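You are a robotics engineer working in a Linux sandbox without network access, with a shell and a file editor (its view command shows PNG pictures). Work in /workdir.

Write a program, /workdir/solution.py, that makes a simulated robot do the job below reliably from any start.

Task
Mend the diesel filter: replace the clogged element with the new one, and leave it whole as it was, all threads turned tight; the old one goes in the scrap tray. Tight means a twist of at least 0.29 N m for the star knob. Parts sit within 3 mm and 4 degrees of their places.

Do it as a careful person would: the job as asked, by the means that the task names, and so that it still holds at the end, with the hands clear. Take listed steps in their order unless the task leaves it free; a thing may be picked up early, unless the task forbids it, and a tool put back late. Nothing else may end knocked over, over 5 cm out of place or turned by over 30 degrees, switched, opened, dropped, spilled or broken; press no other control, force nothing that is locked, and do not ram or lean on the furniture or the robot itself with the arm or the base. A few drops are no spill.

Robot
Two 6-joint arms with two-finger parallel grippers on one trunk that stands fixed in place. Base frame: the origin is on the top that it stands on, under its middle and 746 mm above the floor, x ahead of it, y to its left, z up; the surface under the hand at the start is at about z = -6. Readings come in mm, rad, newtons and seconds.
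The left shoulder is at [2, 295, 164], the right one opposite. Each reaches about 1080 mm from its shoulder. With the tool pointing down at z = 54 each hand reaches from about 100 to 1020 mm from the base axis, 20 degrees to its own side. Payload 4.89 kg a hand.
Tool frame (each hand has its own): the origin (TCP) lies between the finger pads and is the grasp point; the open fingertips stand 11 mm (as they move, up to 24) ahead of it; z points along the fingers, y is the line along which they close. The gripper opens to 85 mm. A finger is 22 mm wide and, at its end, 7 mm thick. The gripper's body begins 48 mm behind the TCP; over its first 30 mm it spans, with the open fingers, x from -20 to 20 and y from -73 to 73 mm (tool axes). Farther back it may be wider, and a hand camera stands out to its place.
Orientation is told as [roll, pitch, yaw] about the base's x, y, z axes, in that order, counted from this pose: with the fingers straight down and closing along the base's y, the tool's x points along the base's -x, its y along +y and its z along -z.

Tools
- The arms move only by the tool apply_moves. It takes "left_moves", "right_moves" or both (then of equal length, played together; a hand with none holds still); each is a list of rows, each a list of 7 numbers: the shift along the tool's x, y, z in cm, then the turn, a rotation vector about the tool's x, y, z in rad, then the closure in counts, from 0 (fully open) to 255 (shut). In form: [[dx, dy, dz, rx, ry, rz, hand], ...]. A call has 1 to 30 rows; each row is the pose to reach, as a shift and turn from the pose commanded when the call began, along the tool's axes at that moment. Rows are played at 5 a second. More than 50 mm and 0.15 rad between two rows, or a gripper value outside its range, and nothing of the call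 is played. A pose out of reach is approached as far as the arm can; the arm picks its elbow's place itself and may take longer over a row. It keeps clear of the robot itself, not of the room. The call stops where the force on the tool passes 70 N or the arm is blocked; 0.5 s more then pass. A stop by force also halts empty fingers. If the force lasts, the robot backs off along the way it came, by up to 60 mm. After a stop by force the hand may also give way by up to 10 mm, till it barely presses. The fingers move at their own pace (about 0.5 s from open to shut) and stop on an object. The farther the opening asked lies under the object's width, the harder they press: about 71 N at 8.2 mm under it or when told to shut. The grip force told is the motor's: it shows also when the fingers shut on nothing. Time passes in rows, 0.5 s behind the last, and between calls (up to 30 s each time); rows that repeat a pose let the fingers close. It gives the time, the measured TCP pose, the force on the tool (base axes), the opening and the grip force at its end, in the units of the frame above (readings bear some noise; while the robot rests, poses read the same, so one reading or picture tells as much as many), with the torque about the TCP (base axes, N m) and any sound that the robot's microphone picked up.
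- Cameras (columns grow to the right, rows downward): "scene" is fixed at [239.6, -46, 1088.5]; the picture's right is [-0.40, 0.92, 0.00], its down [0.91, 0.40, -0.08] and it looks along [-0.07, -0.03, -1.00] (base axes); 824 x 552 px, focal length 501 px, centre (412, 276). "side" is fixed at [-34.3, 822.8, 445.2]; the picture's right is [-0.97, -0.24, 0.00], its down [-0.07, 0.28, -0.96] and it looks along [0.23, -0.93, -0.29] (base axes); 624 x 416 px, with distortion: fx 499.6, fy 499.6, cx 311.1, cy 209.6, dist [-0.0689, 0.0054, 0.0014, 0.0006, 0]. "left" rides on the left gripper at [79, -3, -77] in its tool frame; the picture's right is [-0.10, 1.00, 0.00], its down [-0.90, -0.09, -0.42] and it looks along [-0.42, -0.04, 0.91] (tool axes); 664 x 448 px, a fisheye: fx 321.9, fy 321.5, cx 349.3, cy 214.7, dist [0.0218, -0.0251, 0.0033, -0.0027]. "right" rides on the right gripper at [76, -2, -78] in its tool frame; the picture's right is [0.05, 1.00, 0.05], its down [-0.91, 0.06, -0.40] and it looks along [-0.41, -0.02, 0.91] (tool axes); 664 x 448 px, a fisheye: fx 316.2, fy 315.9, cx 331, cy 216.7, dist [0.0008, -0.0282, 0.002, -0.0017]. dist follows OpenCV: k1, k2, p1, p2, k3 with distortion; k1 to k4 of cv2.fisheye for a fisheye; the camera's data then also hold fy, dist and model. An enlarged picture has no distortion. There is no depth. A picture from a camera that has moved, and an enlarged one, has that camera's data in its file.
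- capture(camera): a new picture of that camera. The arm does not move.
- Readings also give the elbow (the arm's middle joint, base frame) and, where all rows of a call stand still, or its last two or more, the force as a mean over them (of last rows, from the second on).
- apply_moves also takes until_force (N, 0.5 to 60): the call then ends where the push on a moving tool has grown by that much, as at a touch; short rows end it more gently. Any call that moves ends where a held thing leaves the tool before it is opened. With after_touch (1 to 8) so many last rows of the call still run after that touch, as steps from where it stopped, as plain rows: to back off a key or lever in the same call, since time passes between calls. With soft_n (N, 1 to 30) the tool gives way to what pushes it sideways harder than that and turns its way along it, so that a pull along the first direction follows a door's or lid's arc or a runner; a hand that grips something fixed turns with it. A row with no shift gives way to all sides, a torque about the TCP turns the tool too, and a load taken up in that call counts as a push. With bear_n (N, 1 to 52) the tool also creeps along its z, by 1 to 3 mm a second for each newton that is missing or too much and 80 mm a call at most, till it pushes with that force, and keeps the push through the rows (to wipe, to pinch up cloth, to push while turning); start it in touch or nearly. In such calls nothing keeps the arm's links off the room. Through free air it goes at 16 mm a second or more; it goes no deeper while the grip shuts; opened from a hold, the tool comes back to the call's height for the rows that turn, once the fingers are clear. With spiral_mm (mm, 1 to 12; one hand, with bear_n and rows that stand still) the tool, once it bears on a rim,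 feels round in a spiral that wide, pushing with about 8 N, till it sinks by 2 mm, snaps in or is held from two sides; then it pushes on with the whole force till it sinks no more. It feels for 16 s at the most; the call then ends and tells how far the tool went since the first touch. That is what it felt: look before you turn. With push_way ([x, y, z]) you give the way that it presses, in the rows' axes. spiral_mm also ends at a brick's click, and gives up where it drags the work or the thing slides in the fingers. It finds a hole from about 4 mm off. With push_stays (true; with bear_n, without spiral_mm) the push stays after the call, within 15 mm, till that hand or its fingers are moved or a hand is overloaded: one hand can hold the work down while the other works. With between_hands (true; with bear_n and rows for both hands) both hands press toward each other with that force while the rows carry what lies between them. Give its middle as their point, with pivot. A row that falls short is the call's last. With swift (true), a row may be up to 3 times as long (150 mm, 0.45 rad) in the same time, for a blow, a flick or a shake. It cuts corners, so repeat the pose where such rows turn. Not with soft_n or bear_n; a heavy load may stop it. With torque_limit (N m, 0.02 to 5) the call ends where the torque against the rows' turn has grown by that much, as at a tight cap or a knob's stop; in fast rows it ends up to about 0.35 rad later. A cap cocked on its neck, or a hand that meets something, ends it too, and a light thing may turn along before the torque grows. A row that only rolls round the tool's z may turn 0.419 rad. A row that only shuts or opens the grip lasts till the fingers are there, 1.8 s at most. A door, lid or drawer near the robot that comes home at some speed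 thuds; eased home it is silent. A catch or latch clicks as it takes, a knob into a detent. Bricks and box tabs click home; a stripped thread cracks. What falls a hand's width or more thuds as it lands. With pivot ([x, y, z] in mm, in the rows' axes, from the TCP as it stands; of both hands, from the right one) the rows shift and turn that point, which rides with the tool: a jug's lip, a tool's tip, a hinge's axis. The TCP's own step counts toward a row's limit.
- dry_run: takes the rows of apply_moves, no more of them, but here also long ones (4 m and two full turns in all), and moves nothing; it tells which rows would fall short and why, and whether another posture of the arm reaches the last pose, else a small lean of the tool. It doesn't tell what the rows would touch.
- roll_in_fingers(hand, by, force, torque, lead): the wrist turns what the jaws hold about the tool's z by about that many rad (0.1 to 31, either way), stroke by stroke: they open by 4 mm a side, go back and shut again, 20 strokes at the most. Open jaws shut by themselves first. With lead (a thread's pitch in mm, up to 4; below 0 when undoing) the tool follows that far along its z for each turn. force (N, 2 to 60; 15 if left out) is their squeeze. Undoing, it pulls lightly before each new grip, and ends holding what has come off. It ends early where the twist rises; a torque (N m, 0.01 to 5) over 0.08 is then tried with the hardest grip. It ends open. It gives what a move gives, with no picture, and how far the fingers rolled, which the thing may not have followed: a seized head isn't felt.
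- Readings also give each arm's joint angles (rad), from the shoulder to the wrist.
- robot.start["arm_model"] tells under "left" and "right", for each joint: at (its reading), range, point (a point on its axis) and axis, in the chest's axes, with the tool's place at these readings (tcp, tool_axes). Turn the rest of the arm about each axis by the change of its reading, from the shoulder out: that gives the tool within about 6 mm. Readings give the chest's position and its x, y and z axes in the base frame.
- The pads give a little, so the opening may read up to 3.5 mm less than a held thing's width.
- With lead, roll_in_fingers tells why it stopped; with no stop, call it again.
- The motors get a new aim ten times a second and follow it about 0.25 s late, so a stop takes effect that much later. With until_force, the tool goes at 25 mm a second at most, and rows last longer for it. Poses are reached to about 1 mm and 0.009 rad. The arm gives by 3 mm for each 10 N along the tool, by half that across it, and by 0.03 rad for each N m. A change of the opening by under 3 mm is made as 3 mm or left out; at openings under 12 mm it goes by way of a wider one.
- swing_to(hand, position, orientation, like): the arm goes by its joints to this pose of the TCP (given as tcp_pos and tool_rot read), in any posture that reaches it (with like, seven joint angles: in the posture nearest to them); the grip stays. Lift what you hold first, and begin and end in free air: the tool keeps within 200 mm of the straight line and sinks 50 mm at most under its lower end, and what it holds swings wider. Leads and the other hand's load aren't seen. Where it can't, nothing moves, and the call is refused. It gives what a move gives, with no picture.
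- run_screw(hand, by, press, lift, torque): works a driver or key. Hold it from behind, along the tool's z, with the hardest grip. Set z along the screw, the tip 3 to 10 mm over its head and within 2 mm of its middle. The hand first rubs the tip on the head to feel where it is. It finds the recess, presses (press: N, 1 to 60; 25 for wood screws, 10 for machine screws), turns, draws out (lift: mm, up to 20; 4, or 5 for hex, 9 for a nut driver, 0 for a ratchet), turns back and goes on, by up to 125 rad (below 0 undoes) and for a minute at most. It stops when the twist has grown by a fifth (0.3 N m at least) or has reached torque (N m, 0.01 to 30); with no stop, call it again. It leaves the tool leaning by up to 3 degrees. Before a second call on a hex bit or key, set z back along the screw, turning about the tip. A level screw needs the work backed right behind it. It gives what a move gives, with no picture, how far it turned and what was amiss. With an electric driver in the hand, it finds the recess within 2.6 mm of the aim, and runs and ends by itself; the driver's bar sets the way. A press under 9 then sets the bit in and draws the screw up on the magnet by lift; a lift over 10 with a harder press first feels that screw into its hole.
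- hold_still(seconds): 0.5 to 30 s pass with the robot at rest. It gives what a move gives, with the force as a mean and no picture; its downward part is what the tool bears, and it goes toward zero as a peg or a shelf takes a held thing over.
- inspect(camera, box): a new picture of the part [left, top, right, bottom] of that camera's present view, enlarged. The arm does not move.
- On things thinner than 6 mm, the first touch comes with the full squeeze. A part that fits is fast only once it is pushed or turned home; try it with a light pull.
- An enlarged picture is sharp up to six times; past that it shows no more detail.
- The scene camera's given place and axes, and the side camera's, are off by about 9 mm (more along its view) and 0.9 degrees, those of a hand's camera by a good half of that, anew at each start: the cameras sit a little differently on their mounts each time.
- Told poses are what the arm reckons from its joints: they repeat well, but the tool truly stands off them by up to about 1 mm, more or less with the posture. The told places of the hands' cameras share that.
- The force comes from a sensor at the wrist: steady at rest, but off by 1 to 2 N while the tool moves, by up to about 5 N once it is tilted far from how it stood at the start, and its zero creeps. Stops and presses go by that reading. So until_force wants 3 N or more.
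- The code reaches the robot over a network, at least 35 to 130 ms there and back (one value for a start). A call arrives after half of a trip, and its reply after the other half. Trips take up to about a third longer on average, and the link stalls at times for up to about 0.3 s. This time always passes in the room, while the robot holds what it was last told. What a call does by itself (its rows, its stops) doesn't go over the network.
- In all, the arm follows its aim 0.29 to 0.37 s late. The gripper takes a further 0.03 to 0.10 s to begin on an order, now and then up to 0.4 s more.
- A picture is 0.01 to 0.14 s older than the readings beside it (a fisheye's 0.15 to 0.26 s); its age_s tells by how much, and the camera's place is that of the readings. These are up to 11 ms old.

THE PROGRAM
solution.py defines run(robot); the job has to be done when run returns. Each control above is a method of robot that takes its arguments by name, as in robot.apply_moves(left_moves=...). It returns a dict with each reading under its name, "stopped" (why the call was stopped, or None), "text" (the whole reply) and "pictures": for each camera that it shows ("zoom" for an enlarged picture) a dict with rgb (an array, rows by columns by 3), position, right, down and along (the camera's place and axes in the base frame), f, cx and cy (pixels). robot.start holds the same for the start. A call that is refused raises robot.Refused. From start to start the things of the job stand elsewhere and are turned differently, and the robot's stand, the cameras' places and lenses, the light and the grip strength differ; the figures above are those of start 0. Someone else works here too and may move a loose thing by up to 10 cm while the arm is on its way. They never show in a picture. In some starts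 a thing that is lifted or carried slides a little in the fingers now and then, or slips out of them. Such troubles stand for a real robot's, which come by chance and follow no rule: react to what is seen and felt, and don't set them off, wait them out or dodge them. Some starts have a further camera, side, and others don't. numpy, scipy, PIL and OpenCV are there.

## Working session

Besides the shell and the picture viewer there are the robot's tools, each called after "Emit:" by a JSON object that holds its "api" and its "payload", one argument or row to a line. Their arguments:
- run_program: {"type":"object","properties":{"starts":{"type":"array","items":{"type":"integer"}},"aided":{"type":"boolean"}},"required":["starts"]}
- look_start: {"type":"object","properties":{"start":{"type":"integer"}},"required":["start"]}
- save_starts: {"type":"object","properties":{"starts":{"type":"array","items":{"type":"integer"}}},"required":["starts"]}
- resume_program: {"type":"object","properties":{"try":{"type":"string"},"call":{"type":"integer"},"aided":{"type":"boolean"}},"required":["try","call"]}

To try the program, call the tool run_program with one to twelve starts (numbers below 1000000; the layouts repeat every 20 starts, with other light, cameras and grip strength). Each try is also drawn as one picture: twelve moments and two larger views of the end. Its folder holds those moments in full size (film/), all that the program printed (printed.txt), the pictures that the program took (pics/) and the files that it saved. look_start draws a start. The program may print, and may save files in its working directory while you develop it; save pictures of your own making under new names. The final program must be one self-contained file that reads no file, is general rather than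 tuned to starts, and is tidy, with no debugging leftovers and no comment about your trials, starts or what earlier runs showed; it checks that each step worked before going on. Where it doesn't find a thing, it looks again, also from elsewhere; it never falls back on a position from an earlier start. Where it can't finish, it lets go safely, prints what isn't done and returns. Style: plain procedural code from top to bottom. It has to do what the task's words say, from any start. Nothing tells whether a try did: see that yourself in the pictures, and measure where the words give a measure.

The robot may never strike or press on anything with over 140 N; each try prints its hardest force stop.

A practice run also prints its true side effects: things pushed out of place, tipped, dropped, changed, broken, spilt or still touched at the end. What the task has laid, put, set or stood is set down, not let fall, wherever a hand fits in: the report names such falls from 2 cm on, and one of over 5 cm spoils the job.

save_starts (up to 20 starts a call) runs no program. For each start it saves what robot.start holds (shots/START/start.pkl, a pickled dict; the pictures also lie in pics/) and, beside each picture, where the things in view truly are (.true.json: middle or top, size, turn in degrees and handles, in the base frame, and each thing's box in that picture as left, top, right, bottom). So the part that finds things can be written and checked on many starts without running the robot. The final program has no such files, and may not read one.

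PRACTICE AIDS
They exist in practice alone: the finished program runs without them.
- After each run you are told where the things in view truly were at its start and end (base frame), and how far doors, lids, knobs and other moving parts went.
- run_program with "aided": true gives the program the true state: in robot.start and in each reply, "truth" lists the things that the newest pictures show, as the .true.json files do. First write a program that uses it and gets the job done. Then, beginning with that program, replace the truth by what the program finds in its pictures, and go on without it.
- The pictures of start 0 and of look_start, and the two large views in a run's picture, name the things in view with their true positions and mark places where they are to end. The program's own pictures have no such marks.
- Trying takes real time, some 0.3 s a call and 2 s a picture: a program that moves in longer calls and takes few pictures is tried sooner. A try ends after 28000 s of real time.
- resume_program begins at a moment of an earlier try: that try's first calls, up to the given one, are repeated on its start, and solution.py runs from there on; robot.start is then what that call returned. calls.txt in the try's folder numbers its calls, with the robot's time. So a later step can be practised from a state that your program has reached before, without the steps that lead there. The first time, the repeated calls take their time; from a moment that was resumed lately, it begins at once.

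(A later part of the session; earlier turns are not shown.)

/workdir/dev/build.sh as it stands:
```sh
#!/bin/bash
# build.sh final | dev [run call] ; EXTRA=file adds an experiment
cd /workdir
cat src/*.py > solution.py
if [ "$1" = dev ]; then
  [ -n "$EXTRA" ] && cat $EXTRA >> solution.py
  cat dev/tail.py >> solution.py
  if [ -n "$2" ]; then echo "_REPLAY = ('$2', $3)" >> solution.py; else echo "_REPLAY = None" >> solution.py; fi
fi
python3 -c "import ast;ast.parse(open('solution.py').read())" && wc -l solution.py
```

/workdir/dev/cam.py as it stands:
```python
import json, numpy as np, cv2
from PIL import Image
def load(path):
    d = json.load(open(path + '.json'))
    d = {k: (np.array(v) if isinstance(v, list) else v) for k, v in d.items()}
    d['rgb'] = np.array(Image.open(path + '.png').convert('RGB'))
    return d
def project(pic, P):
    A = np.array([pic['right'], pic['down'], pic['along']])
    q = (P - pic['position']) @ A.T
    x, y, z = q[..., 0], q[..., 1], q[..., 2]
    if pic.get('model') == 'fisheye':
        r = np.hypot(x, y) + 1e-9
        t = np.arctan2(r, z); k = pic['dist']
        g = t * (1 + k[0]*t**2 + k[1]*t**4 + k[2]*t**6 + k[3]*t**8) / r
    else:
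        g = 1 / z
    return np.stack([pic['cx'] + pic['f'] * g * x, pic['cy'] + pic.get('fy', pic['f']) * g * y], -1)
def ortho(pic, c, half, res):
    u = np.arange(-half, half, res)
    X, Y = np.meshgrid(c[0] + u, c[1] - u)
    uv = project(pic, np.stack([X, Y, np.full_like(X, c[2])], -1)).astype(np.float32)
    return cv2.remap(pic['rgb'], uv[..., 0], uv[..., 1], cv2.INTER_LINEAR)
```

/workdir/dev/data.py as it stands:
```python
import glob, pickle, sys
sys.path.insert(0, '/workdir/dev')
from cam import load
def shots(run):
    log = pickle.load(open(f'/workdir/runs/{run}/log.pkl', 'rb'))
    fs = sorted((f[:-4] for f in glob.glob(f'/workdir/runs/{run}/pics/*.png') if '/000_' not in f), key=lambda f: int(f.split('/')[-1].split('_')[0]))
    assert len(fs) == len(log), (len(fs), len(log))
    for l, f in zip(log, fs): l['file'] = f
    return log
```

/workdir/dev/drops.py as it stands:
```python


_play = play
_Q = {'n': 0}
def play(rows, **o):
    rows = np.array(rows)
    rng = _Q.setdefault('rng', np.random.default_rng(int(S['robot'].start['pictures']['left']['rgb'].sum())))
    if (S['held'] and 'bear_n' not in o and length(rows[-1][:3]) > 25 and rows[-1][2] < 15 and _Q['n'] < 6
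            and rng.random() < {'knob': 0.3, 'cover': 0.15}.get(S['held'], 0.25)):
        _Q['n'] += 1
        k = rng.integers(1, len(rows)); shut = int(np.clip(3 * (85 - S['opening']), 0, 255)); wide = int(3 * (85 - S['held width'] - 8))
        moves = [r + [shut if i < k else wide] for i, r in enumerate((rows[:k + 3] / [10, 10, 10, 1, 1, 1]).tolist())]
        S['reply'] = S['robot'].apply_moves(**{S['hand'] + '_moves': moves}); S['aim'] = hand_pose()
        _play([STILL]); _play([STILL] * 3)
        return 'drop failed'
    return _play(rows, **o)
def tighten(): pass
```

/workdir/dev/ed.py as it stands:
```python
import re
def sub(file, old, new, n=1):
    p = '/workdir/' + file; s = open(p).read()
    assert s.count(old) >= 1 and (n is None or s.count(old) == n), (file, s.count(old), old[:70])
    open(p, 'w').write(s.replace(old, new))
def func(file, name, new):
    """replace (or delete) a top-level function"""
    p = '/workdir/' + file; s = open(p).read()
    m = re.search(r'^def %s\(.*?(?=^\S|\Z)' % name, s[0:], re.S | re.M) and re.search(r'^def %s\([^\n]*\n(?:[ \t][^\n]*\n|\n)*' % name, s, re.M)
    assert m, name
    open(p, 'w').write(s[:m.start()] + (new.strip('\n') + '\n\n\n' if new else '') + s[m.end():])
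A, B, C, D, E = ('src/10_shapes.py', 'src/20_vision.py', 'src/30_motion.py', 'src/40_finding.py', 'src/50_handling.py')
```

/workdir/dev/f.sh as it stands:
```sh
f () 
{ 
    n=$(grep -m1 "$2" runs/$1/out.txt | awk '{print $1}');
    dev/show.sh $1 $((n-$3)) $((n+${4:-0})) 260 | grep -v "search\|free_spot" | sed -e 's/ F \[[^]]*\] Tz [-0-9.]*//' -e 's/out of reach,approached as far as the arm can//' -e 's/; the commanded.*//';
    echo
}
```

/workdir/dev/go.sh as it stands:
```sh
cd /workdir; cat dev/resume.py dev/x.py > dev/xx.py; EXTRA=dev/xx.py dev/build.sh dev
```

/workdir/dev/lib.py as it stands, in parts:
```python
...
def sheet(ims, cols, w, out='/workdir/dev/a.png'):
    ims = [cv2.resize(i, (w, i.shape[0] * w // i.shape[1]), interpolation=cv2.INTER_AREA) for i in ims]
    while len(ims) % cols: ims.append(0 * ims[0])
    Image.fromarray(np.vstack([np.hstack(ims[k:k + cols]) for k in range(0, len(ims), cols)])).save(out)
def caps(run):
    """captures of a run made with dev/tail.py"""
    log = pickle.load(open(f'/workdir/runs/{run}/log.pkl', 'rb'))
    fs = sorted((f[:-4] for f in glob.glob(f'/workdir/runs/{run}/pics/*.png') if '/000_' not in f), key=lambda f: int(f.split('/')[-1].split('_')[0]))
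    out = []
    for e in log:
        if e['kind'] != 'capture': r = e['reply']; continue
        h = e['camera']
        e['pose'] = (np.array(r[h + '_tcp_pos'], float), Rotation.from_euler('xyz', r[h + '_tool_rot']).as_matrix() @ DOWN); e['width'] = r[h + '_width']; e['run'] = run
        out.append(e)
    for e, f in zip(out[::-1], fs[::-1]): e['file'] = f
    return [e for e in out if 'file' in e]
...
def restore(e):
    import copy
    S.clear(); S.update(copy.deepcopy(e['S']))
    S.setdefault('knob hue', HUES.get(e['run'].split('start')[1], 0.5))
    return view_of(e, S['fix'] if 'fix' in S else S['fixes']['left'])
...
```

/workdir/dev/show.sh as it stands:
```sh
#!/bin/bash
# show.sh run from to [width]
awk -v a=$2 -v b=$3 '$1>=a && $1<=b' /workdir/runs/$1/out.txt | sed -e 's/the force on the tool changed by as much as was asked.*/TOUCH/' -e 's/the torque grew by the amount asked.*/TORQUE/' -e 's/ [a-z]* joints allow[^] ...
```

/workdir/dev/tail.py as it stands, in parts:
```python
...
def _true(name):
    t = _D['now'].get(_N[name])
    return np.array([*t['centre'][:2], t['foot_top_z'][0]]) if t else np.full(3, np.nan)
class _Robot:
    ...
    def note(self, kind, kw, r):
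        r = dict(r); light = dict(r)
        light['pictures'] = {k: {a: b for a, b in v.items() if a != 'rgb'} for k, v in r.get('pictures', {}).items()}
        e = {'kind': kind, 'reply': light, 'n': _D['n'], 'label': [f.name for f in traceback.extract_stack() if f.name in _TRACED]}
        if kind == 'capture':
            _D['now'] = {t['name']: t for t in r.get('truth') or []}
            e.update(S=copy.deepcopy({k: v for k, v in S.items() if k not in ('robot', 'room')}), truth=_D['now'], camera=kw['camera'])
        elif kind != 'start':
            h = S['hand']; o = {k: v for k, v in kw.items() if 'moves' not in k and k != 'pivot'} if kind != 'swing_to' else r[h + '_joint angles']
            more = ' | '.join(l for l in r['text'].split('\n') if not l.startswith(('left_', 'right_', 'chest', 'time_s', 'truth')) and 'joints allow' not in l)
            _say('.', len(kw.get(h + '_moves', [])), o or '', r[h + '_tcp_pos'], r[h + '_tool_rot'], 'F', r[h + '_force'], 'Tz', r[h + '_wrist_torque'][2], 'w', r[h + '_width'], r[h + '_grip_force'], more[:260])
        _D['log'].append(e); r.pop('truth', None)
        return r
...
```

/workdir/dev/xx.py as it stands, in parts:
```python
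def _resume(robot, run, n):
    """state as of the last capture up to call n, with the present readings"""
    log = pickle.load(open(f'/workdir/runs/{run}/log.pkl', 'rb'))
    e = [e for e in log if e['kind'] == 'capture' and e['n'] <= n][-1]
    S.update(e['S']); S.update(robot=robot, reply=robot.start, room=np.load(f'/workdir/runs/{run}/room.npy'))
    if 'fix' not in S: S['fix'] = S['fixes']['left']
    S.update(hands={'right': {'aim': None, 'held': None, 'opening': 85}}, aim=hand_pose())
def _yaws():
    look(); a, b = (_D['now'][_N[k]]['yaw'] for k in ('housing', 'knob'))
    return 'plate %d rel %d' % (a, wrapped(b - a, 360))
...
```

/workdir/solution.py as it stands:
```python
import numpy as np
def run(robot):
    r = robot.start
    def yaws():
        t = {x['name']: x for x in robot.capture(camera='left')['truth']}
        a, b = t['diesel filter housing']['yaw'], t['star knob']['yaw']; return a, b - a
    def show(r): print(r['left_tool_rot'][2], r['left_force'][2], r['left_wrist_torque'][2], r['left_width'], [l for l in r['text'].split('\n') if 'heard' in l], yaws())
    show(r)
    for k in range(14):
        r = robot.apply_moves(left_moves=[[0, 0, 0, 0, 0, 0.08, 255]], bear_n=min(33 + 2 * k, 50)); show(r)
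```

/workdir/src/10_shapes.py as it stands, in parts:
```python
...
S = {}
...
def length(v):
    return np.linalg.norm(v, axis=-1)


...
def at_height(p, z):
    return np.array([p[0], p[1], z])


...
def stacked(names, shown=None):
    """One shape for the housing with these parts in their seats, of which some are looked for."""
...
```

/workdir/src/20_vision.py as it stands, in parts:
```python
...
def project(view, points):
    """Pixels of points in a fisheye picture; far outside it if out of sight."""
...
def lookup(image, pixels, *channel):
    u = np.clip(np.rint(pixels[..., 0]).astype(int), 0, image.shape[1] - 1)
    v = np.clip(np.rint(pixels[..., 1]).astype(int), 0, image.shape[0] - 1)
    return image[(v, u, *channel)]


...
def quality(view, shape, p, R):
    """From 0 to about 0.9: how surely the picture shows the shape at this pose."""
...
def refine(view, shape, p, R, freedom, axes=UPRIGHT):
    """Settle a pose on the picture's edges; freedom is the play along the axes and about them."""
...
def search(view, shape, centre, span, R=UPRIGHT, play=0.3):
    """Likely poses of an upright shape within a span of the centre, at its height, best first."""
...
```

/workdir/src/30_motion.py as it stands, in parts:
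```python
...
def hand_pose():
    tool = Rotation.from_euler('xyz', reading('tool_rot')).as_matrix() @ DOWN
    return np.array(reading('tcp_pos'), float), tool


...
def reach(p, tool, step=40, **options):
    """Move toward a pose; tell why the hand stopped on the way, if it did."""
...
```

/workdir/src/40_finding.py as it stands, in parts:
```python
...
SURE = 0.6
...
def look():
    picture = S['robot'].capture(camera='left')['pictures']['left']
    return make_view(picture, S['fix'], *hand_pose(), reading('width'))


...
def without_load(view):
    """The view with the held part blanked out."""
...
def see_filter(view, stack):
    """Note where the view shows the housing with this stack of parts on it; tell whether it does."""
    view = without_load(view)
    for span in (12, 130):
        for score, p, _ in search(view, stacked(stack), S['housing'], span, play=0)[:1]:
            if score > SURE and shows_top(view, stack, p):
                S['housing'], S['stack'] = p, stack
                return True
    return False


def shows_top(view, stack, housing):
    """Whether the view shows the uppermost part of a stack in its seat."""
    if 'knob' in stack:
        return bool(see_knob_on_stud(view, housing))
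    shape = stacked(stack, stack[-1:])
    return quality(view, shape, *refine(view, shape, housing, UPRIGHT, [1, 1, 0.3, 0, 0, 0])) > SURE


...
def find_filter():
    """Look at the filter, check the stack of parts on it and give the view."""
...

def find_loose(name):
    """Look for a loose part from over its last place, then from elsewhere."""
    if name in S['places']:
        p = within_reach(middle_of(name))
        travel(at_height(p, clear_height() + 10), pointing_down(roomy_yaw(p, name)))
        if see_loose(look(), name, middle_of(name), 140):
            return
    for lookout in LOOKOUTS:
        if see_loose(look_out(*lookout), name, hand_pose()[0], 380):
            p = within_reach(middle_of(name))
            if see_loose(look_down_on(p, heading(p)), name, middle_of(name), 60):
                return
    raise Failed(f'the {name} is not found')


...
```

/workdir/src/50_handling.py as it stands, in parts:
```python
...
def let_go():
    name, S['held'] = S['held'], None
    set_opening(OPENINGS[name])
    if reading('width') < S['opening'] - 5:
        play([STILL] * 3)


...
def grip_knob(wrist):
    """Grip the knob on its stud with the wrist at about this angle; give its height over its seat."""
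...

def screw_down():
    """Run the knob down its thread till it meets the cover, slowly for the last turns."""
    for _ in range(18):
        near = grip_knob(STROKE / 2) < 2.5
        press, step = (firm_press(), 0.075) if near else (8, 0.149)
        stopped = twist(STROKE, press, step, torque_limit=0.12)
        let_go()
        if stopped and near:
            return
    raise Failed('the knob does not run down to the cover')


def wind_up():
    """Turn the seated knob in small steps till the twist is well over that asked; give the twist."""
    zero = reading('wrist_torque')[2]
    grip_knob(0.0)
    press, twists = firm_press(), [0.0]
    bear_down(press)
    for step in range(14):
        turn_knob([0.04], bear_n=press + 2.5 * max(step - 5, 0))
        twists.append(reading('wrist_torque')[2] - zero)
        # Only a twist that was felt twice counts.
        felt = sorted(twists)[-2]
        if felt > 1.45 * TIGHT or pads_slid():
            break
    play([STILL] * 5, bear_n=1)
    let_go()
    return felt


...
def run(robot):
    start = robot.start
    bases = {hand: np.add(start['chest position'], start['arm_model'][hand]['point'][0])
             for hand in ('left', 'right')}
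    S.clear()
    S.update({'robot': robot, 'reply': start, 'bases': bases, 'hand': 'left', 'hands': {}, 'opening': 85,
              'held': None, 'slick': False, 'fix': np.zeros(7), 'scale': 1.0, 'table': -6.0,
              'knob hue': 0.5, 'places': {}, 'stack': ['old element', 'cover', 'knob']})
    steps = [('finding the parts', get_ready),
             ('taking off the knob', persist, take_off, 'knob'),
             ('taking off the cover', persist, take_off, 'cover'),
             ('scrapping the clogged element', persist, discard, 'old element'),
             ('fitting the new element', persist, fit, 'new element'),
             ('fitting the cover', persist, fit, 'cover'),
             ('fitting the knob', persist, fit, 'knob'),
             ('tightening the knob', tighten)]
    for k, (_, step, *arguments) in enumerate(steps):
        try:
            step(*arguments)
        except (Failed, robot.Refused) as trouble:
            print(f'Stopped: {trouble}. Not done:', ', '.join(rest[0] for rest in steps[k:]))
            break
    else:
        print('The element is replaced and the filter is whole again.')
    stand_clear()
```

View /workdir/dev/a.png

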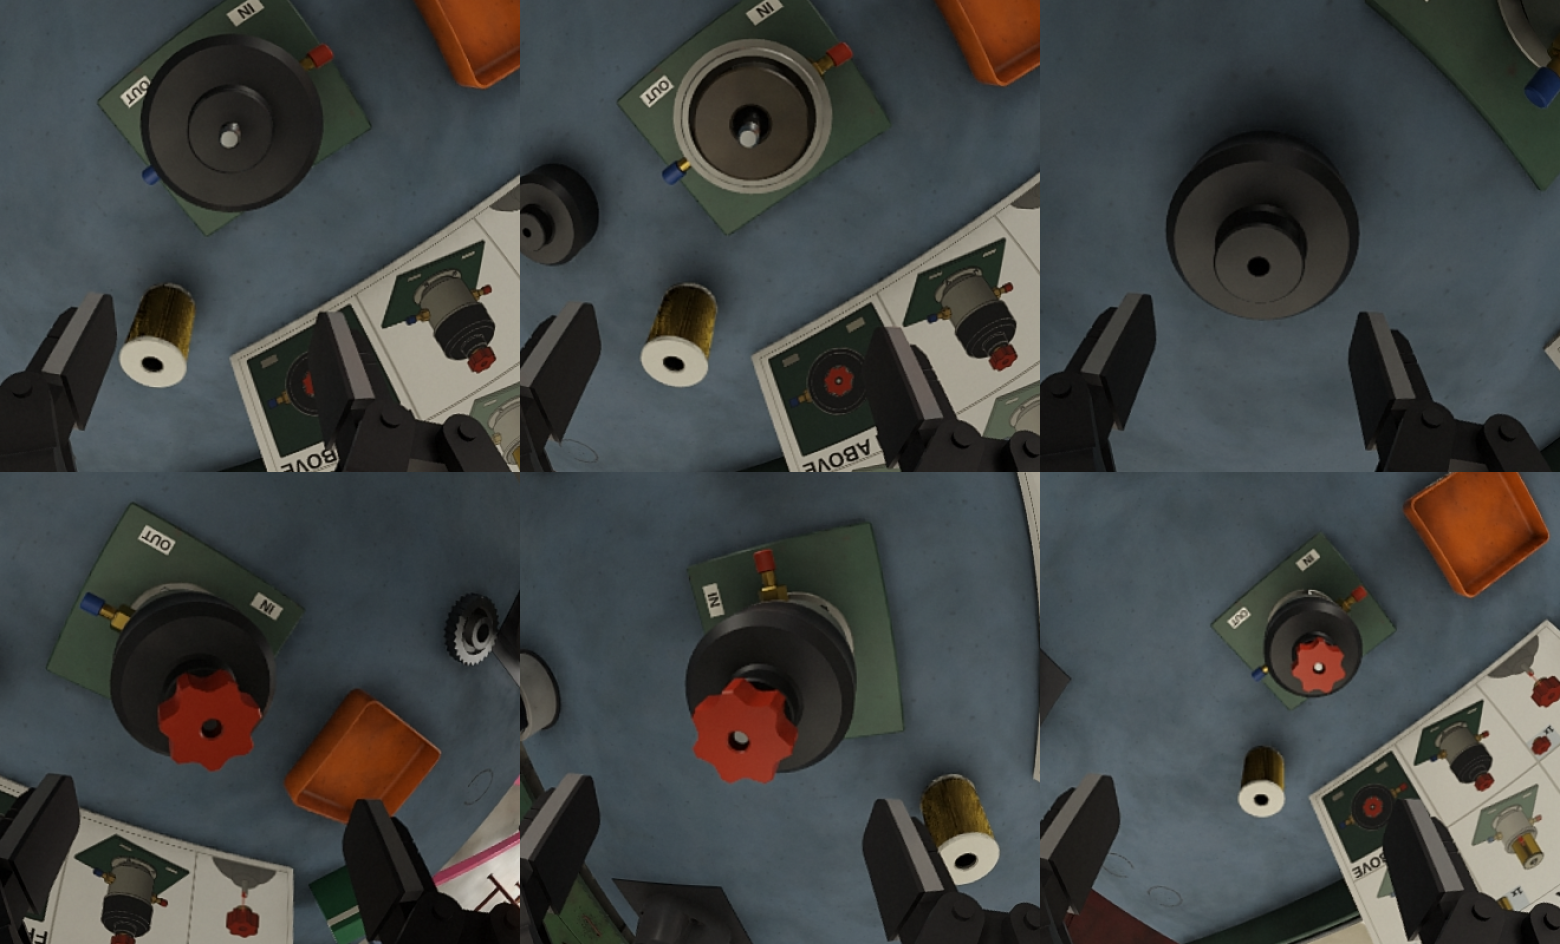

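```bash
cd /workdir && cat > dev/e1.py <<'EOF'
exec(open('/workdir/dev/ed.py').read())
sub(D, """            if score > SURE and shows_top(view, stack, p):
""", """            if score > SURE and shows_top(view, stack, p):
                # Small shifts come from the hand's own work; a large one is someone else's doing.
                if length(p - S['housing']) < 20:
                    S['crept'] += at_height(p - S['housing'], 0)
""")
sub(E, '''def wind_up():''', '''def slide_back():
    """Slide the filter by its seated knob back to where it stood before the strokes."""
    grip_knob(0.0)
    tcp, tool = hand_pose()
    reach(tcp - S['crept'], tool, step=2, until_force=15)
    S['housing'] = S['housing'] + at_height(hand_pose()[0] - tcp, 0)
    let_go()


def wind_up():''')
sub(E, '''    screw_down()
    felt = wind_up()''', '''    screw_down()
    if length(S['crept']) > 25:
        slide_back()
    felt = wind_up()''')
sub(E, """              'knob hue': 0.5, 'places': {}, 'stack': ['old element', 'cover', 'knob']})""",
"""              'knob hue': 0.5, 'crept': np.zeros(3), 'places': {},
              'stack': ['old element', 'cover', 'knob']})""")
EOF
python3 dev/e1.py; grep -n "> grip_knob 0.0" runs/050_start1014/out.txt runs/043_start87/out.txt
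cat > dev/x.py <<'EOF'
def run(robot):
    _resume(robot, '050_start1014', 310)
    for c in ((35, 0, 0), (0, 35, 0), (-35, -35, 0)):
        S['crept'] = np.array(c, float); a = S['housing'].copy()
        slide_back(); look(); print(c, _true('housing') - a, S['housing'] - a, _yaws())
    print(wind_up()); find_filter(); print(_yaws())
EOF
bash dev/go.sh
```

```text
runs/050_start1014/out.txt:483:310   647   > grip_knob 0.0
runs/043_start87/out.txt:446:291   611   > grip_knob 0.0
1708 solution.py
```

Emit:
{"api": "resume_program", "payload": {
  "try": "050_start1014",
  "call": 310,
  "aided": true
}}

```text
start 1014: the program ran to its end; ended at 703 s after 47 calls; force stops 0; side effects: none; picture: runs/054_start1014/film.png
truly, at the start (base frame, mm): diesel filter housing middle [268.0, 12.0, 72.0], turned -145.0 degrees; element middle [240.0, -261.0, 35.0], turned -98.0 degrees; filter cover middle [268.0, 12.0, 105.0], turned -145.0 degrees; star knob middle [267.0, 12.0, 144.0], turned -167.0 degrees; scrap top [285.0, 241.0, -1.0], turned -89.0 degrees; leaflet middle [542.0, -26.0, 136.0], turned -77.0 degrees; diesel element carton middle [436.0, 393.0, 45.0], turned 132.0 degrees; fuse chart middle [897.0, -53.0, 119.0], turned 77.0 degrees
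truly, at the end (base frame, mm): diesel filter housing middle [270.0, 20.0, 72.0], turned -151.0 degrees; element middle [271.0, 20.0, 68.0], turned -76.0 degrees; filter cover middle [271.0, 19.0, 105.0], turned -152.0 degrees; star knob middle [270.0, 19.0, 143.0], turned -112.0 degrees; clogged element middle [287.0, 242.0, 40.0], turned -16.0 degrees; scrap top [285.0, 241.0, -1.0], turned -89.0 degrees; leaflet middle [542.0, -26.0, 136.0], turned -77.0 degrees; scrap tray middle [285.0, 241.0, 13.0], turned -89.0 degrees
(35, 0, 0) [-33.67   0.55  -0.41] [-34.92   0.28   0.  ] plate -148 rel 62
(0, 35, 0) [  1.25 -33.72  -0.41] [  0.14 -34.55   0.  ] plate -149 rel 63
(-35, -35, 0) [36.11 35.82 -0.41] [35.43 35.29  0.  ] plate -147 rel 61
0.55
plate -151 rel 39
calls 47 cpu 2
```

```bash
cd /workdir && EXTRA=dev/drops.py dev/build.sh dev
```

```text
1687 solution.py
```

Emit:
{"api": "run_program", "payload": {
  "starts": [101,102,103,106,107,108,109,110],
  "aided": true
}}

```text
start 101: the program ran to its end; ended at 552 s after 240 calls; force stops 0; side effects: df old was dropped, not set down; picture: runs/055_start101/film.png
truly, at the start (base frame, mm): diesel filter housing middle [142.0, -109.0, 69.0], turned -101.0 degrees; element middle [-1.0, -276.0, 32.0], turned -147.0 degrees; filter cover middle [142.0, -109.0, 101.0], turned -101.0 degrees; star knob middle [141.0, -109.0, 140.0], turned -168.0 degrees; scrap top [223.0, 211.0, -4.0], turned -110.0 degrees; leaflet middle [436.0, -132.0, 120.0], turned -99.0 degrees
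truly, at the end (base frame, mm): diesel filter housing middle [143.0, -109.0, 69.0], turned -101.0 degrees; element middle [-1.0, -276.0, 32.0], turned -147.0 degrees; filter cover middle [225.0, 35.0, 18.0], turned -83.0 degrees; star knob middle [392.0, -547.0, 3.0], turned -124.0 degrees; clogged element middle [212.0, 254.0, 22.0], turned 68.0 degrees; scrap top [223.0, 211.0, -4.0], turned -110.0 degrees; scrap tray middle [223.0, 211.0, 9.0], turned -110.0 degrees; diesel element carton middle [417.0, 344.0, 43.0], turned 145.0 degrees; timing gear middle [-41.0, 271.0, 5.0], turned -57.0 degrees
Trying again: the knob slipped out of the fingers.
Trying again: the old element slipped out of the fingers.
Trying again: the old element slipped out of the fingers.
Trying again: the hand did not get to [203. 257.  59.]: out of reach.
Trying again: the hand did not get to [203. 257.  59.]: out of reach.
Trying again: the hand did not get to [202. 257.  59.]: out of reach.
Trying again: the hand did not get to [203. 257.  59.]: out of reach.
Trying again: the hand did not get to [200. 256.  56.]: out of reach.
Stopped: the hand did not get to [203. 256.  59.]: out of reach. Not done: scrapping the clogged element, fitting the new element, fitting the cover, fitting the knob, tightening the knob
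calls 240 cpu 89

start 102: the program ran to its end; ended at 801 s after 376 calls; force stops 0; side effects: none; picture: runs/055_start102/film.png
truly, at the start (base frame, mm): diesel filter housing middle [440.0, -43.0, 72.0], turned -92.0 degrees; element middle [217.0, -35.0, 36.0], turned 64.0 degrees; filter cover middle [440.0, -43.0, 103.0], turned -92.0 degrees; star knob middle [441.0, -43.0, 142.0], turned 52.0 degrees; scrap top [324.0, 226.0, 0.0], turned -103.0 degrees; leaflet middle [644.0, 50.0, 120.0], turned -91.0 degrees; scrap tray middle [324.0, 226.0, 13.0], turned -103.0 degrees; diesel element carton middle [515.0, 458.0, 46.0], turned -119.0 degrees
truly, at the end (base frame, mm): diesel filter housing middle [452.0, -44.0, 72.0], turned -82.0 degrees; element middle [453.0, -44.0, 68.0], turned 83.0 degrees; filter cover middle [453.0, -44.0, 103.0], turned -82.0 degrees; star knob middle [453.0, -45.0, 147.0], turned -85.0 degrees; clogged element middle [325.0, 226.0, 40.0], turned 11.0 degrees; scrap top [325.0, 226.0, 0.0], turned -103.0 degrees; leaflet middle [644.0, 50.0, 120.0], turned -91.0 degrees; scrap tray middle [325.0, 226.0, 13.0], turned -103.0 degrees
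Trying again: the knob slipped out of the fingers.
Trying again: the new element slipped out of the fingers.
Trying again: the knob slipped out of the fingers.
Trying again: the knob slipped out of the fingers.
The element is replaced and the filter is whole again.
calls 376 cpu 44

start 103: the program ran to its end; ended at 944 s after 381 calls; force stops 0; side effects: none; picture: runs/055_start103/film.png
truly, at the start (base frame, mm): diesel filter housing middle [223.0, -72.0, 76.0], turned -161.0 degrees; element middle [250.0, -230.0, 36.0], turned 130.0 degrees; filter cover middle [223.0, -72.0, 111.0], turned -161.0 degrees; star knob middle [222.0, -72.0, 152.0], turned -161.0 degrees; scrap top [242.0, 257.0, -3.0], turned -98.0 degrees; leaflet middle [532.0, 64.0, 129.0], turned -92.0 degrees; diesel element carton middle [436.0, 362.0, 44.0], turned -134.0 degrees
truly, at the end (base frame, mm): diesel filter housing middle [225.0, -72.0, 76.0], turned -162.0 degrees; element middle [639.0, -260.0, 22.0], turned -174.0 degrees; filter cover middle [190.0, 95.0, 21.0], turned -162.0 degrees; star knob middle [320.0, 167.0, 5.0], turned -27.0 degrees; clogged element middle [242.0, 257.0, 41.0], turned -44.0 degrees; scrap top [242.0, 257.0, -3.0], turned -98.0 degrees
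Trying again: the new element slipped out of the fingers.
Trying again: the new element slipped out of the fingers.
Trying again: the new element slipped out of the fingers.
Trying again: the new element slipped out of the fingers.
Trying again: the fingers do not get round the new element.
Trying again: the fingers do not get round the new element.
Trying again: the fingers do not get round the new element.
Trying again: the fingers do not get round the new element.
Stopped: the fingers do not get round the new element. Not done: fitting the new element, fitting the cover, fitting the knob, tightening the knob
calls 381 cpu 54

start 106: the program ran to its end; ended at 964 s after 384 calls; force stops 0; side effects: none; picture: runs/055_start106/film.png
truly, at the start (base frame, mm): diesel filter housing middle [339.0, -34.0, 82.0], turned -92.0 degrees; element middle [449.0, -211.0, 42.0], turned 64.0 degrees; filter cover middle [339.0, -34.0, 117.0], turned -92.0 degrees; star knob middle [339.0, -35.0, 159.0], turned -92.0 degrees; scrap top [376.0, 226.0, 2.0], turned -94.0 degrees; leaflet middle [653.0, 19.0, 141.0], turned -92.0 degrees; diesel element carton middle [585.0, 356.0, 46.0], turned -128.0 degrees; scrap tray middle [376.0, 226.0, 17.0], turned -94.0 degrees
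truly, at the end (base frame, mm): diesel filter housing middle [343.0, -30.0, 82.0], turned -92.0 degrees; element middle [343.0, -30.0, 77.0], turned 46.0 degrees; filter cover middle [343.0, -30.0, 117.0], turned -91.0 degrees; star knob middle [265.0, -598.0, 15.0], turned 75.0 degrees; clogged element middle [378.0, 226.0, 46.0], turned 33.0 degrees; scrap top [376.0, 226.0, 2.0], turned -94.0 degrees; leaflet middle [653.0, 19.0, 141.0], turned -92.0 degrees; scrap tray middle [376.0, 226.0, 17.0], turned -94.0 degrees
Trying again: the knob slipped out of the fingers.
Trying again: the knob slipped out of the fingers.
Trying again: the knob is not found.
Trying again: the knob is not found.
Trying again: the knob is not found.
Trying again: the knob is not found.
Trying again: the knob is not found.
Stopped: the knob is not found. Not done: fitting the knob, tightening the knob
calls 384 cpu 307

start 107: the program ran to its end; ended at 707 s after 336 calls; force stops 0; side effects: none; picture: runs/055_start107/film.png
truly, at the start (base frame, mm): diesel filter housing middle [391.0, -148.0, 83.0], turned -79.0 degrees; element middle [247.0, -139.0, 43.0], turned -29.0 degrees; filter cover middle [391.0, -148.0, 119.0], turned -79.0 degrees; star knob middle [391.0, -149.0, 160.0], turned -79.0 degrees; scrap top [338.0, 121.0, 3.0], turned -93.0 degrees; leaflet middle [637.0, -80.0, 142.0], turned -95.0 degrees; diesel element carton middle [633.0, 262.0, 48.0], turned 179.0 degrees; scrap tray middle [338.0, 121.0, 15.0], turned -93.0 degrees
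truly, at the end (base frame, mm): diesel filter housing middle [388.0, -149.0, 83.0], turned -79.0 degrees; element middle [388.0, -149.0, 79.0], turned -54.0 degrees; filter cover middle [388.0, -149.0, 119.0], turned -71.0 degrees; star knob middle [382.0, 169.0, 23.0], turned 44.0 degrees; clogged element middle [341.0, 122.0, 47.0], turned -27.0 degrees; scrap top [338.0, 122.0, 3.0], turned -93.0 degrees; scrap tray middle [338.0, 122.0, 15.0], turned -93.0 degrees; timing gear middle [166.0, 200.0, 12.0], turned -46.0 degrees; diesel element carton middle [633.0, 262.0, 48.0], turned 179.0 degrees; leaflet middle [637.0, -80.0, 142.0], turned -95.0 degrees
Trying again: the cover slipped out of the fingers.
Trying again: the knob slipped out of the fingers.
Trying again: the knob slipped out of the fingers.
Trying again: the knob slipped out of the fingers.
Trying again: the knob slipped out of the fingers.
Trying again: the knob slipped out of the fingers.
Trying again: the fingers do not get round the knob.
Trying again: the fingers do not get round the knob.
Stopped: the fingers do not get round the knob. Not done: fitting the knob, tightening the knob
calls 336 cpu 44

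start 108: the program ran to its end; ended at 690 s after 284 calls; force stops 0; side effects: df old was dropped, not set down; picture: runs/055_start108/film.png
truly, at the start (base frame, mm): diesel filter housing middle [295.0, -77.0, 77.0], turned -115.0 degrees; element middle [251.0, -386.0, 37.0], turned -166.0 degrees; filter cover middle [295.0, -77.0, 112.0], turned -115.0 degrees; star knob middle [295.0, -78.0, 154.0], turned -115.0 degrees; scrap top [257.0, 184.0, -3.0], turned -73.0 degrees; leaflet middle [534.0, 92.0, 131.0], turned -90.0 degrees
truly, at the end (base frame, mm): diesel filter housing middle [295.0, -78.0, 77.0], turned -115.0 degrees; element middle [251.0, -386.0, 37.0], turned -166.0 degrees; filter cover middle [261.0, -265.0, 22.0], turned -128.0 degrees; star knob middle [313.0, -13.0, 18.0], turned -65.0 degrees; clogged element middle [262.0, 27.0, 29.0], turned -75.0 degrees; scrap top [257.0, 184.0, -3.0], turned -73.0 degrees
Trying again: the knob slipped out of the fingers.
Trying again: the knob slipped out of the fingers.
Trying again: the old element slipped out of the fingers.
Trying again: the fingers do not get round the old element.
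Trying again: the fingers did not close on the old element.
Trying again: the fingers did not close on the old element.
Trying again: the fingers do not get round the old element.
Trying again: the fingers do not get round the old element.
Trying again: the fingers did not close on the old element.
Stopped: the fingers do not get round the old element. Not done: scrapping the clogged element, fitting the new element, fitting the cover, fitting the knob, tightening the knob
calls 284 cpu 77

start 109: the program ran to its end; ended at 737 s after 329 calls; force stops 0; side effects: df new was dropped, not set down; picture: runs/055_start109/film.png
truly, at the start (base frame, mm): diesel filter housing middle [260.0, -42.0, 72.0], turned -73.0 degrees; element middle [189.0, -221.0, 34.0], turned 90.0 degrees; filter cover middle [260.0, -42.0, 105.0], turned -73.0 degrees; star knob middle [260.0, -43.0, 145.0], turned -73.0 degrees; scrap top [242.0, 262.0, -4.0], turned -74.0 degrees; leaflet middle [466.0, 198.0, 122.0], turned -81.0 degrees
truly, at the end (base frame, mm): diesel filter housing middle [257.0, -44.0, 72.0], turned -73.0 degrees; element middle [426.0, 387.0, 20.0], turned -112.0 degrees; filter cover middle [344.0, -236.0, 20.0], turned -77.0 degrees; star knob middle [267.0, 35.0, 12.0], turned -15.0 degrees; clogged element middle [241.0, 264.0, 38.0], turned 75.0 degrees; scrap top [241.0, 265.0, -4.0], turned -74.0 degrees; diesel element carton middle [453.0, 471.0, 43.0], turned -150.0 degrees; scrap tray middle [241.0, 265.0, 10.0], turned -74.0 degrees; leaflet middle [442.0, 121.0, 122.0], turned -89.0 degrees; terminal spray can middle [780.0, 624.0, 103.0], turned 87.0 degrees
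Trying again: the knob slipped out of the fingers.
Trying again: the new element slipped out of the fingers.
Trying again: the new element slipped out of the fingers.
Trying again: the new element slipped out of the fingers.
Trying again: the new element slipped out of the fingers.
Trying again: the new element slipped out of the fingers.
Trying again: the hand did not get to [416. 391.  58.]: out of reach.
Stopped: the hand did not get to [420. 391. 204.]: out of reach. Not done: fitting the new element, fitting the cover, fitting the knob, tightening the knob
calls 329 cpu 52

start 110: the program ran to its end; ended at 891 s after 397 calls; force stops 0; side effects: df old was dropped, not set down; picture: runs/055_start110/film.png
truly, at the start (base frame, mm): diesel filter housing middle [328.0, 10.0, 79.0], turned -27.0 degrees; element middle [398.0, -238.0, 41.0], turned 108.0 degrees; filter cover middle [328.0, 10.0, 112.0], turned -27.0 degrees; star knob middle [329.0, 11.0, 153.0], turned 28.0 degrees; scrap top [327.0, 245.0, 3.0], turned -106.0 degrees; diesel element carton middle [616.0, 381.0, 46.0], turned 153.0 degrees; leaflet middle [610.0, -2.0, 124.0], turned -100.0 degrees; terminal spray can middle [862.0, 490.0, 101.0], turned 71.0 degrees
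truly, at the end (base frame, mm): diesel filter housing middle [328.0, 10.0, 79.0], turned -27.0 degrees; element middle [328.0, 10.0, 74.0], turned 125.0 degrees; filter cover middle [329.0, 11.0, 112.0], turned 4.0 degrees; star knob middle [329.0, 10.0, 158.0], turned -10.0 degrees; clogged element middle [324.0, 246.0, 45.0], turned -49.0 degrees; scrap top [323.0, 246.0, 3.0], turned -106.0 degrees; leaflet middle [610.0, -2.0, 124.0], turned -100.0 degrees; scrap tray middle [323.0, 246.0, 17.0], turned -106.0 degrees; timing gear middle [123.0, 232.0, 12.0], turned -108.0 degrees
Trying again: the old element slipped out of the fingers.
Trying again: the old element slipped out of the fingers.
Trying again: the old element slipped out of the fingers.
Trying again: the new element slipped out of the fingers.
Trying again: the new element slipped out of the fingers.
Trying again: the cover slipped out of the fingers.
The element is replaced and the filter is whole again.
calls 397 cpu 64
```

```bash
cd /workdir && source dev/f.sh; f 055_start103 "do not get round" 9 | cut -c1-250; f 055_start108 "do not get round" 9 | cut -c1-250;  f 055_start108 "did not close" 4 | cut -c1-250; f 055_start107 "do not get round" 4 | cut -c1-250; f 055_start101 "did not get" 2 | cut -c1-250; grep "see_loose old\|lower_onto\|!!" runs/055_start110/out.txt | head -16 | sed -e 's/  */ /g' | cut -c1-130
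```

```text
289 651 . 5 [602.0,-208.0,222.3] [0.002,0.002,-0.693] w 84.8 0.0 
290 652 = see_loose new element True [ 645.1 -302.56 20.06] [-0.11 0.99 0. ] err [ 1.24 0.23 -1.77] 90
290 652 > with_right_hand new element
291 652 . 6 [570.1,-170.4,380.2] [0.002,0.0,-0.693] w 84.8 0.1 
292 656 . 24 [499.5,510.2,542.7] [-0.002,0.003,0.558] w 84.8 0.1 
293 661 . 7 [341.0,600.2,600.3] [0.002,0.004,0.988] w 84.8 0.1 
293 664 > bring_near new element
293 664 > come_down_on new element
294 664 . 24 [395.2,-864.1,399.9] [0.002,-0.002,-0.241] w 85.3 0.2 
295 669 . 19 [641.4,-272.3,400.7] [0.0,-0.005,1.682] w 85.3 0.0 
296 674 . 6 [641.7,-272.4,211.7] [0.0,-0.005,1.681] w 85.3 0.0 
297 676 . 5 {'uf': 8} [641.7,-272.3,58.6] [0.0,-0.005,1.681] w 85.3 0.1 
298 683 . 2 {'uf': 6} [642.0,-272.4,53.7] [-0.005,-0.004,1.681] w 85.3 0.1 row 1 (right hand): TOUCH
298 684 !! come_down_on Failed('the fingers do not get round the new element')
298 684 > park

169 343 . 24 [263.1,26.7,215.3] [0.004,-0.003,-0.782] w 84.7 0.1 
170 357 . 4 {'uf': 8} [263.1,26.8,114.1] [0.004,-0.005,-0.782] w 84.7 0.1 
171 362 = see_loose old element True [219.45 14. 29.35] [0.96 0.27 0.01] err [-0.61 -1.17 0.74] 90
171 362 > with_right_hand old element
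172 362 . 8 [264.0,27.3,380.4] [0.004,-0.003,-0.782] w 84.7 0.1 
173 369 . 21 [340.3,600.6,599.1] [-0.002,0.005,0.99] w 84.7 0.2 
173 374 > pass_upright old element
173 374 > come_down_on old element
174 374 . 24 [469.2,-691.3,401.4] [0.003,0.003,-1.174] w 85.3 0.1 
175 379 . 23 [249.4,22.2,400.6] [-0.004,-0.012,0.272] w 85.3 0.1 
176 384 . 6 [249.9,22.5,215.5] [-0.002,-0.012,0.272] w 85.3 0.1 
177 386 . 5 {'uf': 8} [250.4,22.5,67.5] [-0.002,-0.01,0.272] w 85.3 0.1 
178 393 . 2 {'uf': 6} [249.6,23.0,55.8] [-0.007,-0.012,0.272] w 85.3 0.0 row 1 (right hand): TOUCH
178 395 !! come_down_on Failed('the fingers do not get round the old element')
178 395 > park

189 420 . 3 [294.5,-78.7,215.3] [-0.002,-0.006,-0.881] w 84.7 0.0 
190 422 . 4 {'uf': 6} [294.7,-78.6,118.0] [0.003,0.004,-0.882] w 84.7 0.1 
191 426 . 1 [294.7,-78.6,117.9] [0.003,0.004,-0.882] w 50.8 0.0 
192 428 . 3 [294.7,-78.6,118.0] [0.003,0.004,-0.882] w 50.8 0.1 
193 429 . 1 [294.7,-78.6,118.0] [0.003,0.004,-0.882] w 84.7 0.2 
193 430 !! grip_seated Failed('the fingers did not close on the old element')

309 636 . 5 [430.3,153.5,230.7] [-0.003,-0.004,-0.32] w 64.4 0.2 
310 638 = see_loose knob True [382.71 181.92 17.66] [ 0.09 -1. 0.01] err [ 1.89 0.56 -5.18] 90
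310 638 > bring_near knob
310 638 > come_down_on knob
311 638 . 15 [383.5,169.2,220.6] [0.002,-0.004,-2.121] w 64.4 0.1 
312 644 . 6 {'uf': 8} [383.5,169.4,57.2] [0.002,-0.004,-2.121] w 64.4 0.1 
313 651 . 2 {'uf': 6} [383.6,169.3,49.3] [0.0,-0.002,-2.121] w 64.4 0.7 row 1: TOUCH
313 652 !! come_down_on Failed('the fingers do not get round the knob')

167 350 . 6 [212.0,254.2,197.8] [-0.001,-0.003,-1.784] w 84.6 0.1 
168 356 . 12 [202.8,256.8,197.8] [0.0,0.017,-0.386] w 84.6 0.0 
169 359 . 5 {'uf': 8} [202.6,257.0,100.9] [0.0,0.017,-0.386] w 84.6 0.0 left hand : row 3 (row 3: the arm would meet the robot's body; short by 7.0 mm and 0.0 rad)
169 363 !! come_down_on Failed('the hand did not get to [203. 257. 59.]: out of reach')

119 241 = lower_onto True gap 0.5
135 277 = lower_onto True gap 0.2
147 305 !! set_down Failed('the old element slipped out of the fingers')
154 316 = see_loose old element True [326.71 244.52 0.85] [0. 0. 1.] err [ 1.71 -0.48 -2.93] 0
157 322 = see_loose old element True [326.55 244.63 2.15] [0. 0. 1.] err [ 1.55 -0.37 -1.63] 0
160 325 = see_loose old element True [326.3 244.59 2.71] [0. 0. 1.] err [ 1.3 -0.41 -1.08] 0
164 335 !! find_tray Failed('the old element slipped out of the fingers')
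171 346 = see_loose old element True [261.65 263.44 25.2 ] [ 0.96 -0.29 0.01] err [ 0.08 0.44 -5.24] 90
174 357 = see_loose old element True [342.61 239.31 25.11] [-0.95 0.3 0.02] err [ 2.27 0.57 -5.16] 90
187 399 = see_loose old element True [ 366.62 -203.8 24.44] [-0.61 0.79 0.02] err [ 0.38 -1.23 -1.55] 90
190 412 = see_loose old element True [ 366.25 -203.99 24.79] [-0.6 0.8 0.02] err [ 0.36 -1.15 -1.56] 90
201 452 !! pass_upright Failed('the old element slipped out of the fingers')
212 478 = see_loose old element True [ 316.94 -134.4 24.36] [ 0.6 -0.79 0.13] err [-1.37 1.02 2.71] 90
215 492 = see_loose old element True [ 368.48 -201.14 25.11] [-0.61 0.79 0.02] err [ 0.25 -0.55 -1.16] 90
253 601 = lower_onto True gap 0.8
268 628 !! take Failed('the new element slipped out of the fingers')
```

```bash
cd /workdir && cat > dev/t32.py <<'EOF'
exec(open('/workdir/dev/lib.py').read())
import os
ims = []
for run, ns in (('055_start103', [290]), ('055_start108', [171, 188]), ('055_start107', [310])):
    L = caps(run)
    ims += [load(min(L, key=lambda l: abs(l['n'] - n))['file'])['rgb'] for n in ns]
sheet(ims, 2, 560)
rows = {0: [], 1: []}
for run in sorted(os.listdir('/workdir/runs')):
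    if run[:3] not in ('035', '043', '047', '050', '055'): continue
    L = caps(run)
    for stack in ([], ['old element']):
        for e in [l for l in L if l['S']['stack'] == stack and 'find_filter' in l['label']][:1]:
            view = without_load(restore(e)); out = []
            for st in ([], ['old element']):
                f = search(view, stacked(st), S['housing'], 12, play=0)
                out.append(f[0][0] if f else 0)
            shape = stacked(st, st); p = f[0][1] if f else S['housing']
            out.append(quality(view, shape, *refine(view, shape, p, UPRIGHT, [1, 1, 0.3, 0, 0, 0])))
            rows[len(stack)].append(out)
for k in rows:
    a = np.array(rows[k]); print(k, len(a), np.percentile(a, [0, 10, 50, 90, 100], axis=0).T, np.percentile(a[:, 1] - a[:, 0], [0, 50, 100]))
for e in [l for l in caps('055_start108') if 'check_seat' in l['label'] and l['n'] > 150]:
    view = restore(e); st = ['old element']; shape = stacked(st, st)
    print(e['n'], '%.2f' % quality(view, shape, *refine(view, shape, S['housing'], UPRIGHT, [1, 1, 0.3, 0, 0, 0])), end='; ')
EOF
timeout 500 python3 dev/t32.py
```

```text
0 32 [[0.94 0.96 0.98 0.98 0.98]
 [0.64 0.66 0.69 0.72 0.73]
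 [0.35 0.37 0.42 0.47 0.48]] [-0.32 -0.28 -0.25]
1 37 [[0.93 0.95 0.98 0.98 0.99]
 [0.87 0.89 0.91 0.92 0.94]
 [0.82 0.85 0.87 0.89 0.9 ]] [-0.12 -0.06 -0.04]
164 0.53; 166 0.55; 186 0.66; 197 0.67; 208 0.63; 210 0.53; 230 0.61; 232 0.52; 252 0.64; 267 0.57; 269 0.54; 
```

View /workdir/dev/a.png

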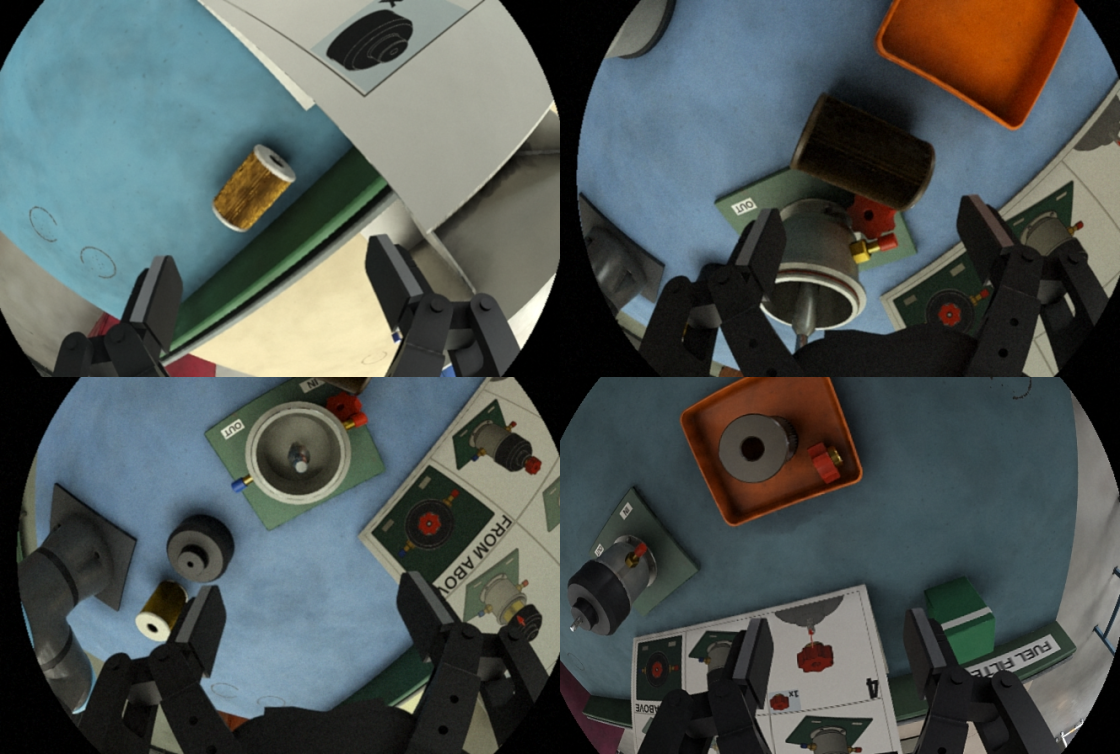

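```bash
cd /workdir && cat > dev/t33.py <<'EOF'
exec(open('/workdir/dev/lib.py').read())
for run in ('055_start103', '055_start107', '055_start108', '047_start105'):
    log = pickle.load(open(f'/workdir/runs/{run}/log.pkl', 'rb'))
    for a, e in zip(log, log[1:]):
        r = e['reply']
        if 'come_down_on' in e['label'] and 'TOUCH' in r.get('text', ''):
            h = 'right' if 'with_right_hand' in e['label'] else 'left'
            tool = Rotation.from_euler('xyz', r[h + '_tool_rot']).as_matrix() @ DOWN
            print(run, e['n'], np.subtract(r[h + '_force'], a['reply'][h + '_force']) @ tool, np.subtract(r[h + '_wrist_torque'], a['reply'][h + '_wrist_torque']) @ tool, tool[:2, 1])
L = [l for l in caps('055_start106') if 'find_loose' in l['label']][-7:]
ims = []
for e in L[1:]:
    view = restore(e); u = project(view, np.array([265, -598, 15.0])); print(e['n'], u, lookup(view['seen'], u), end='; ')
    im = view['picture']['rgb'].copy(); cv2.circle(im, tuple(int(x) for x in u), 25, (0, 255, 0), 1); ims.append(im)
sheet(ims, 3, 420)
EOF
timeout 500 python3 dev/t33.py
```

```text
374 [ 30.9  271.67] 1; 376 [137.06 337.5 ] 0; 378 [222.09 331.45] 0; 380 [76.8  93.27] 1; 382 [363.77 375.08] 1; 384 [235.72 417.13] 0; 
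```

View /workdir/dev/a.png

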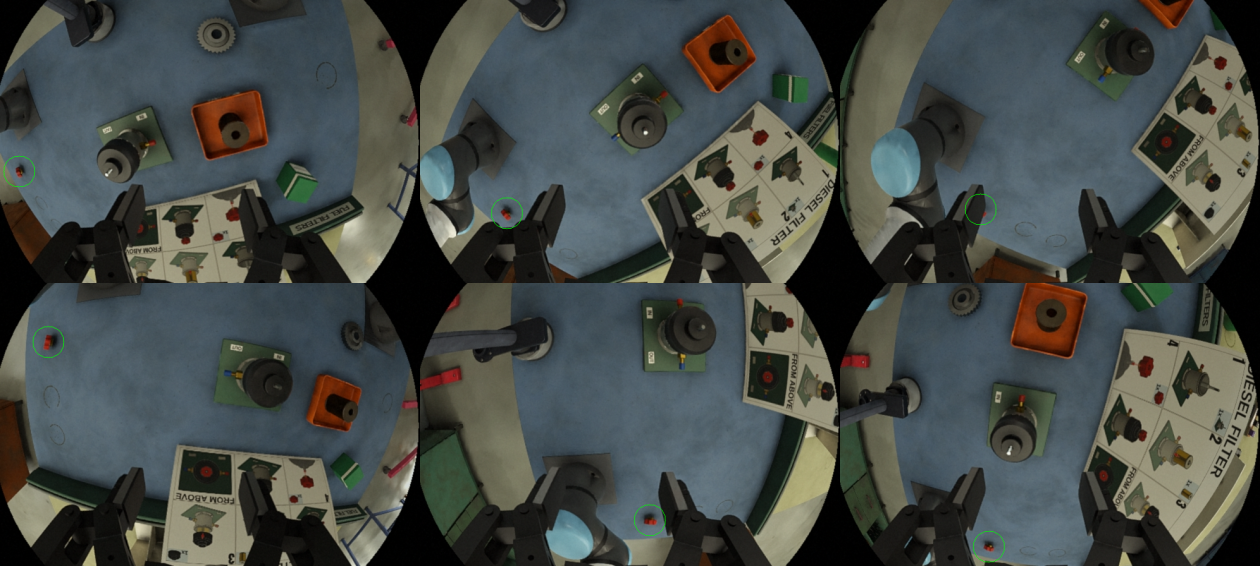

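```bash
cd /workdir && sed -i "s/'TOUCH' in r.get('text', '')/r.get('stopped')/; /^L = /,\$d" dev/t33.py && timeout 100 python3 dev/t33.py
```

```text
055_start103 298 [-0.16  1.39 -0.61] [0.12 0.01 0.01] [-0.99 -0.11]
055_start103 318 [-0.04  2.28 -1.44] [ 0.15 -0.03  0.  ] [-0.99 -0.11]
055_start103 338 [0.04 0.51 0.1 ] [0.06 0.05 0.01] [-0.99 -0.12]
055_start103 358 [-0.02  0.2   0.2 ] [0.01 0.01 0.02] [-0.99 -0.12]
055_start103 378 [ 0.47  1.77 -0.72] [ 0.13 -0.05  0.02] [-0.99 -0.12]
055_start107 313 [ 0.23 -0.38 -1.5 ] [-0.02  0.    0.01] [ 0.85 -0.52]
055_start107 324 [-0.21 -0.08 -0.6 ] [0.01 0.02 0.01] [ 0.73 -0.68]
055_start107 335 [ 0.31 -0.85 -2.1 ] [-0.02 -0.05 -0.  ] [ 0.72 -0.69]
055_start108 178 [ 0.58  0.47 -1.21] [ 0.03 -0.07  0.02] [-0.27  0.96]
055_start108 222 [ 0.22  1.16 -1.6 ] [ 0.17 -0.01  0.02] [-0.24  0.97]
055_start108 244 [ 0.3   0.39 -0.6 ] [ 0.05 -0.02  0.03] [-0.27  0.96]
055_start108 281 [ 0.4   0.42 -0.7 ] [ 0.07 -0.01  0.03] [-0.27  0.96]
047_start105 264 [-0.51 -0.22  0.32] [-0.05  0.07  0.  ] [-0.89 -0.45]
```

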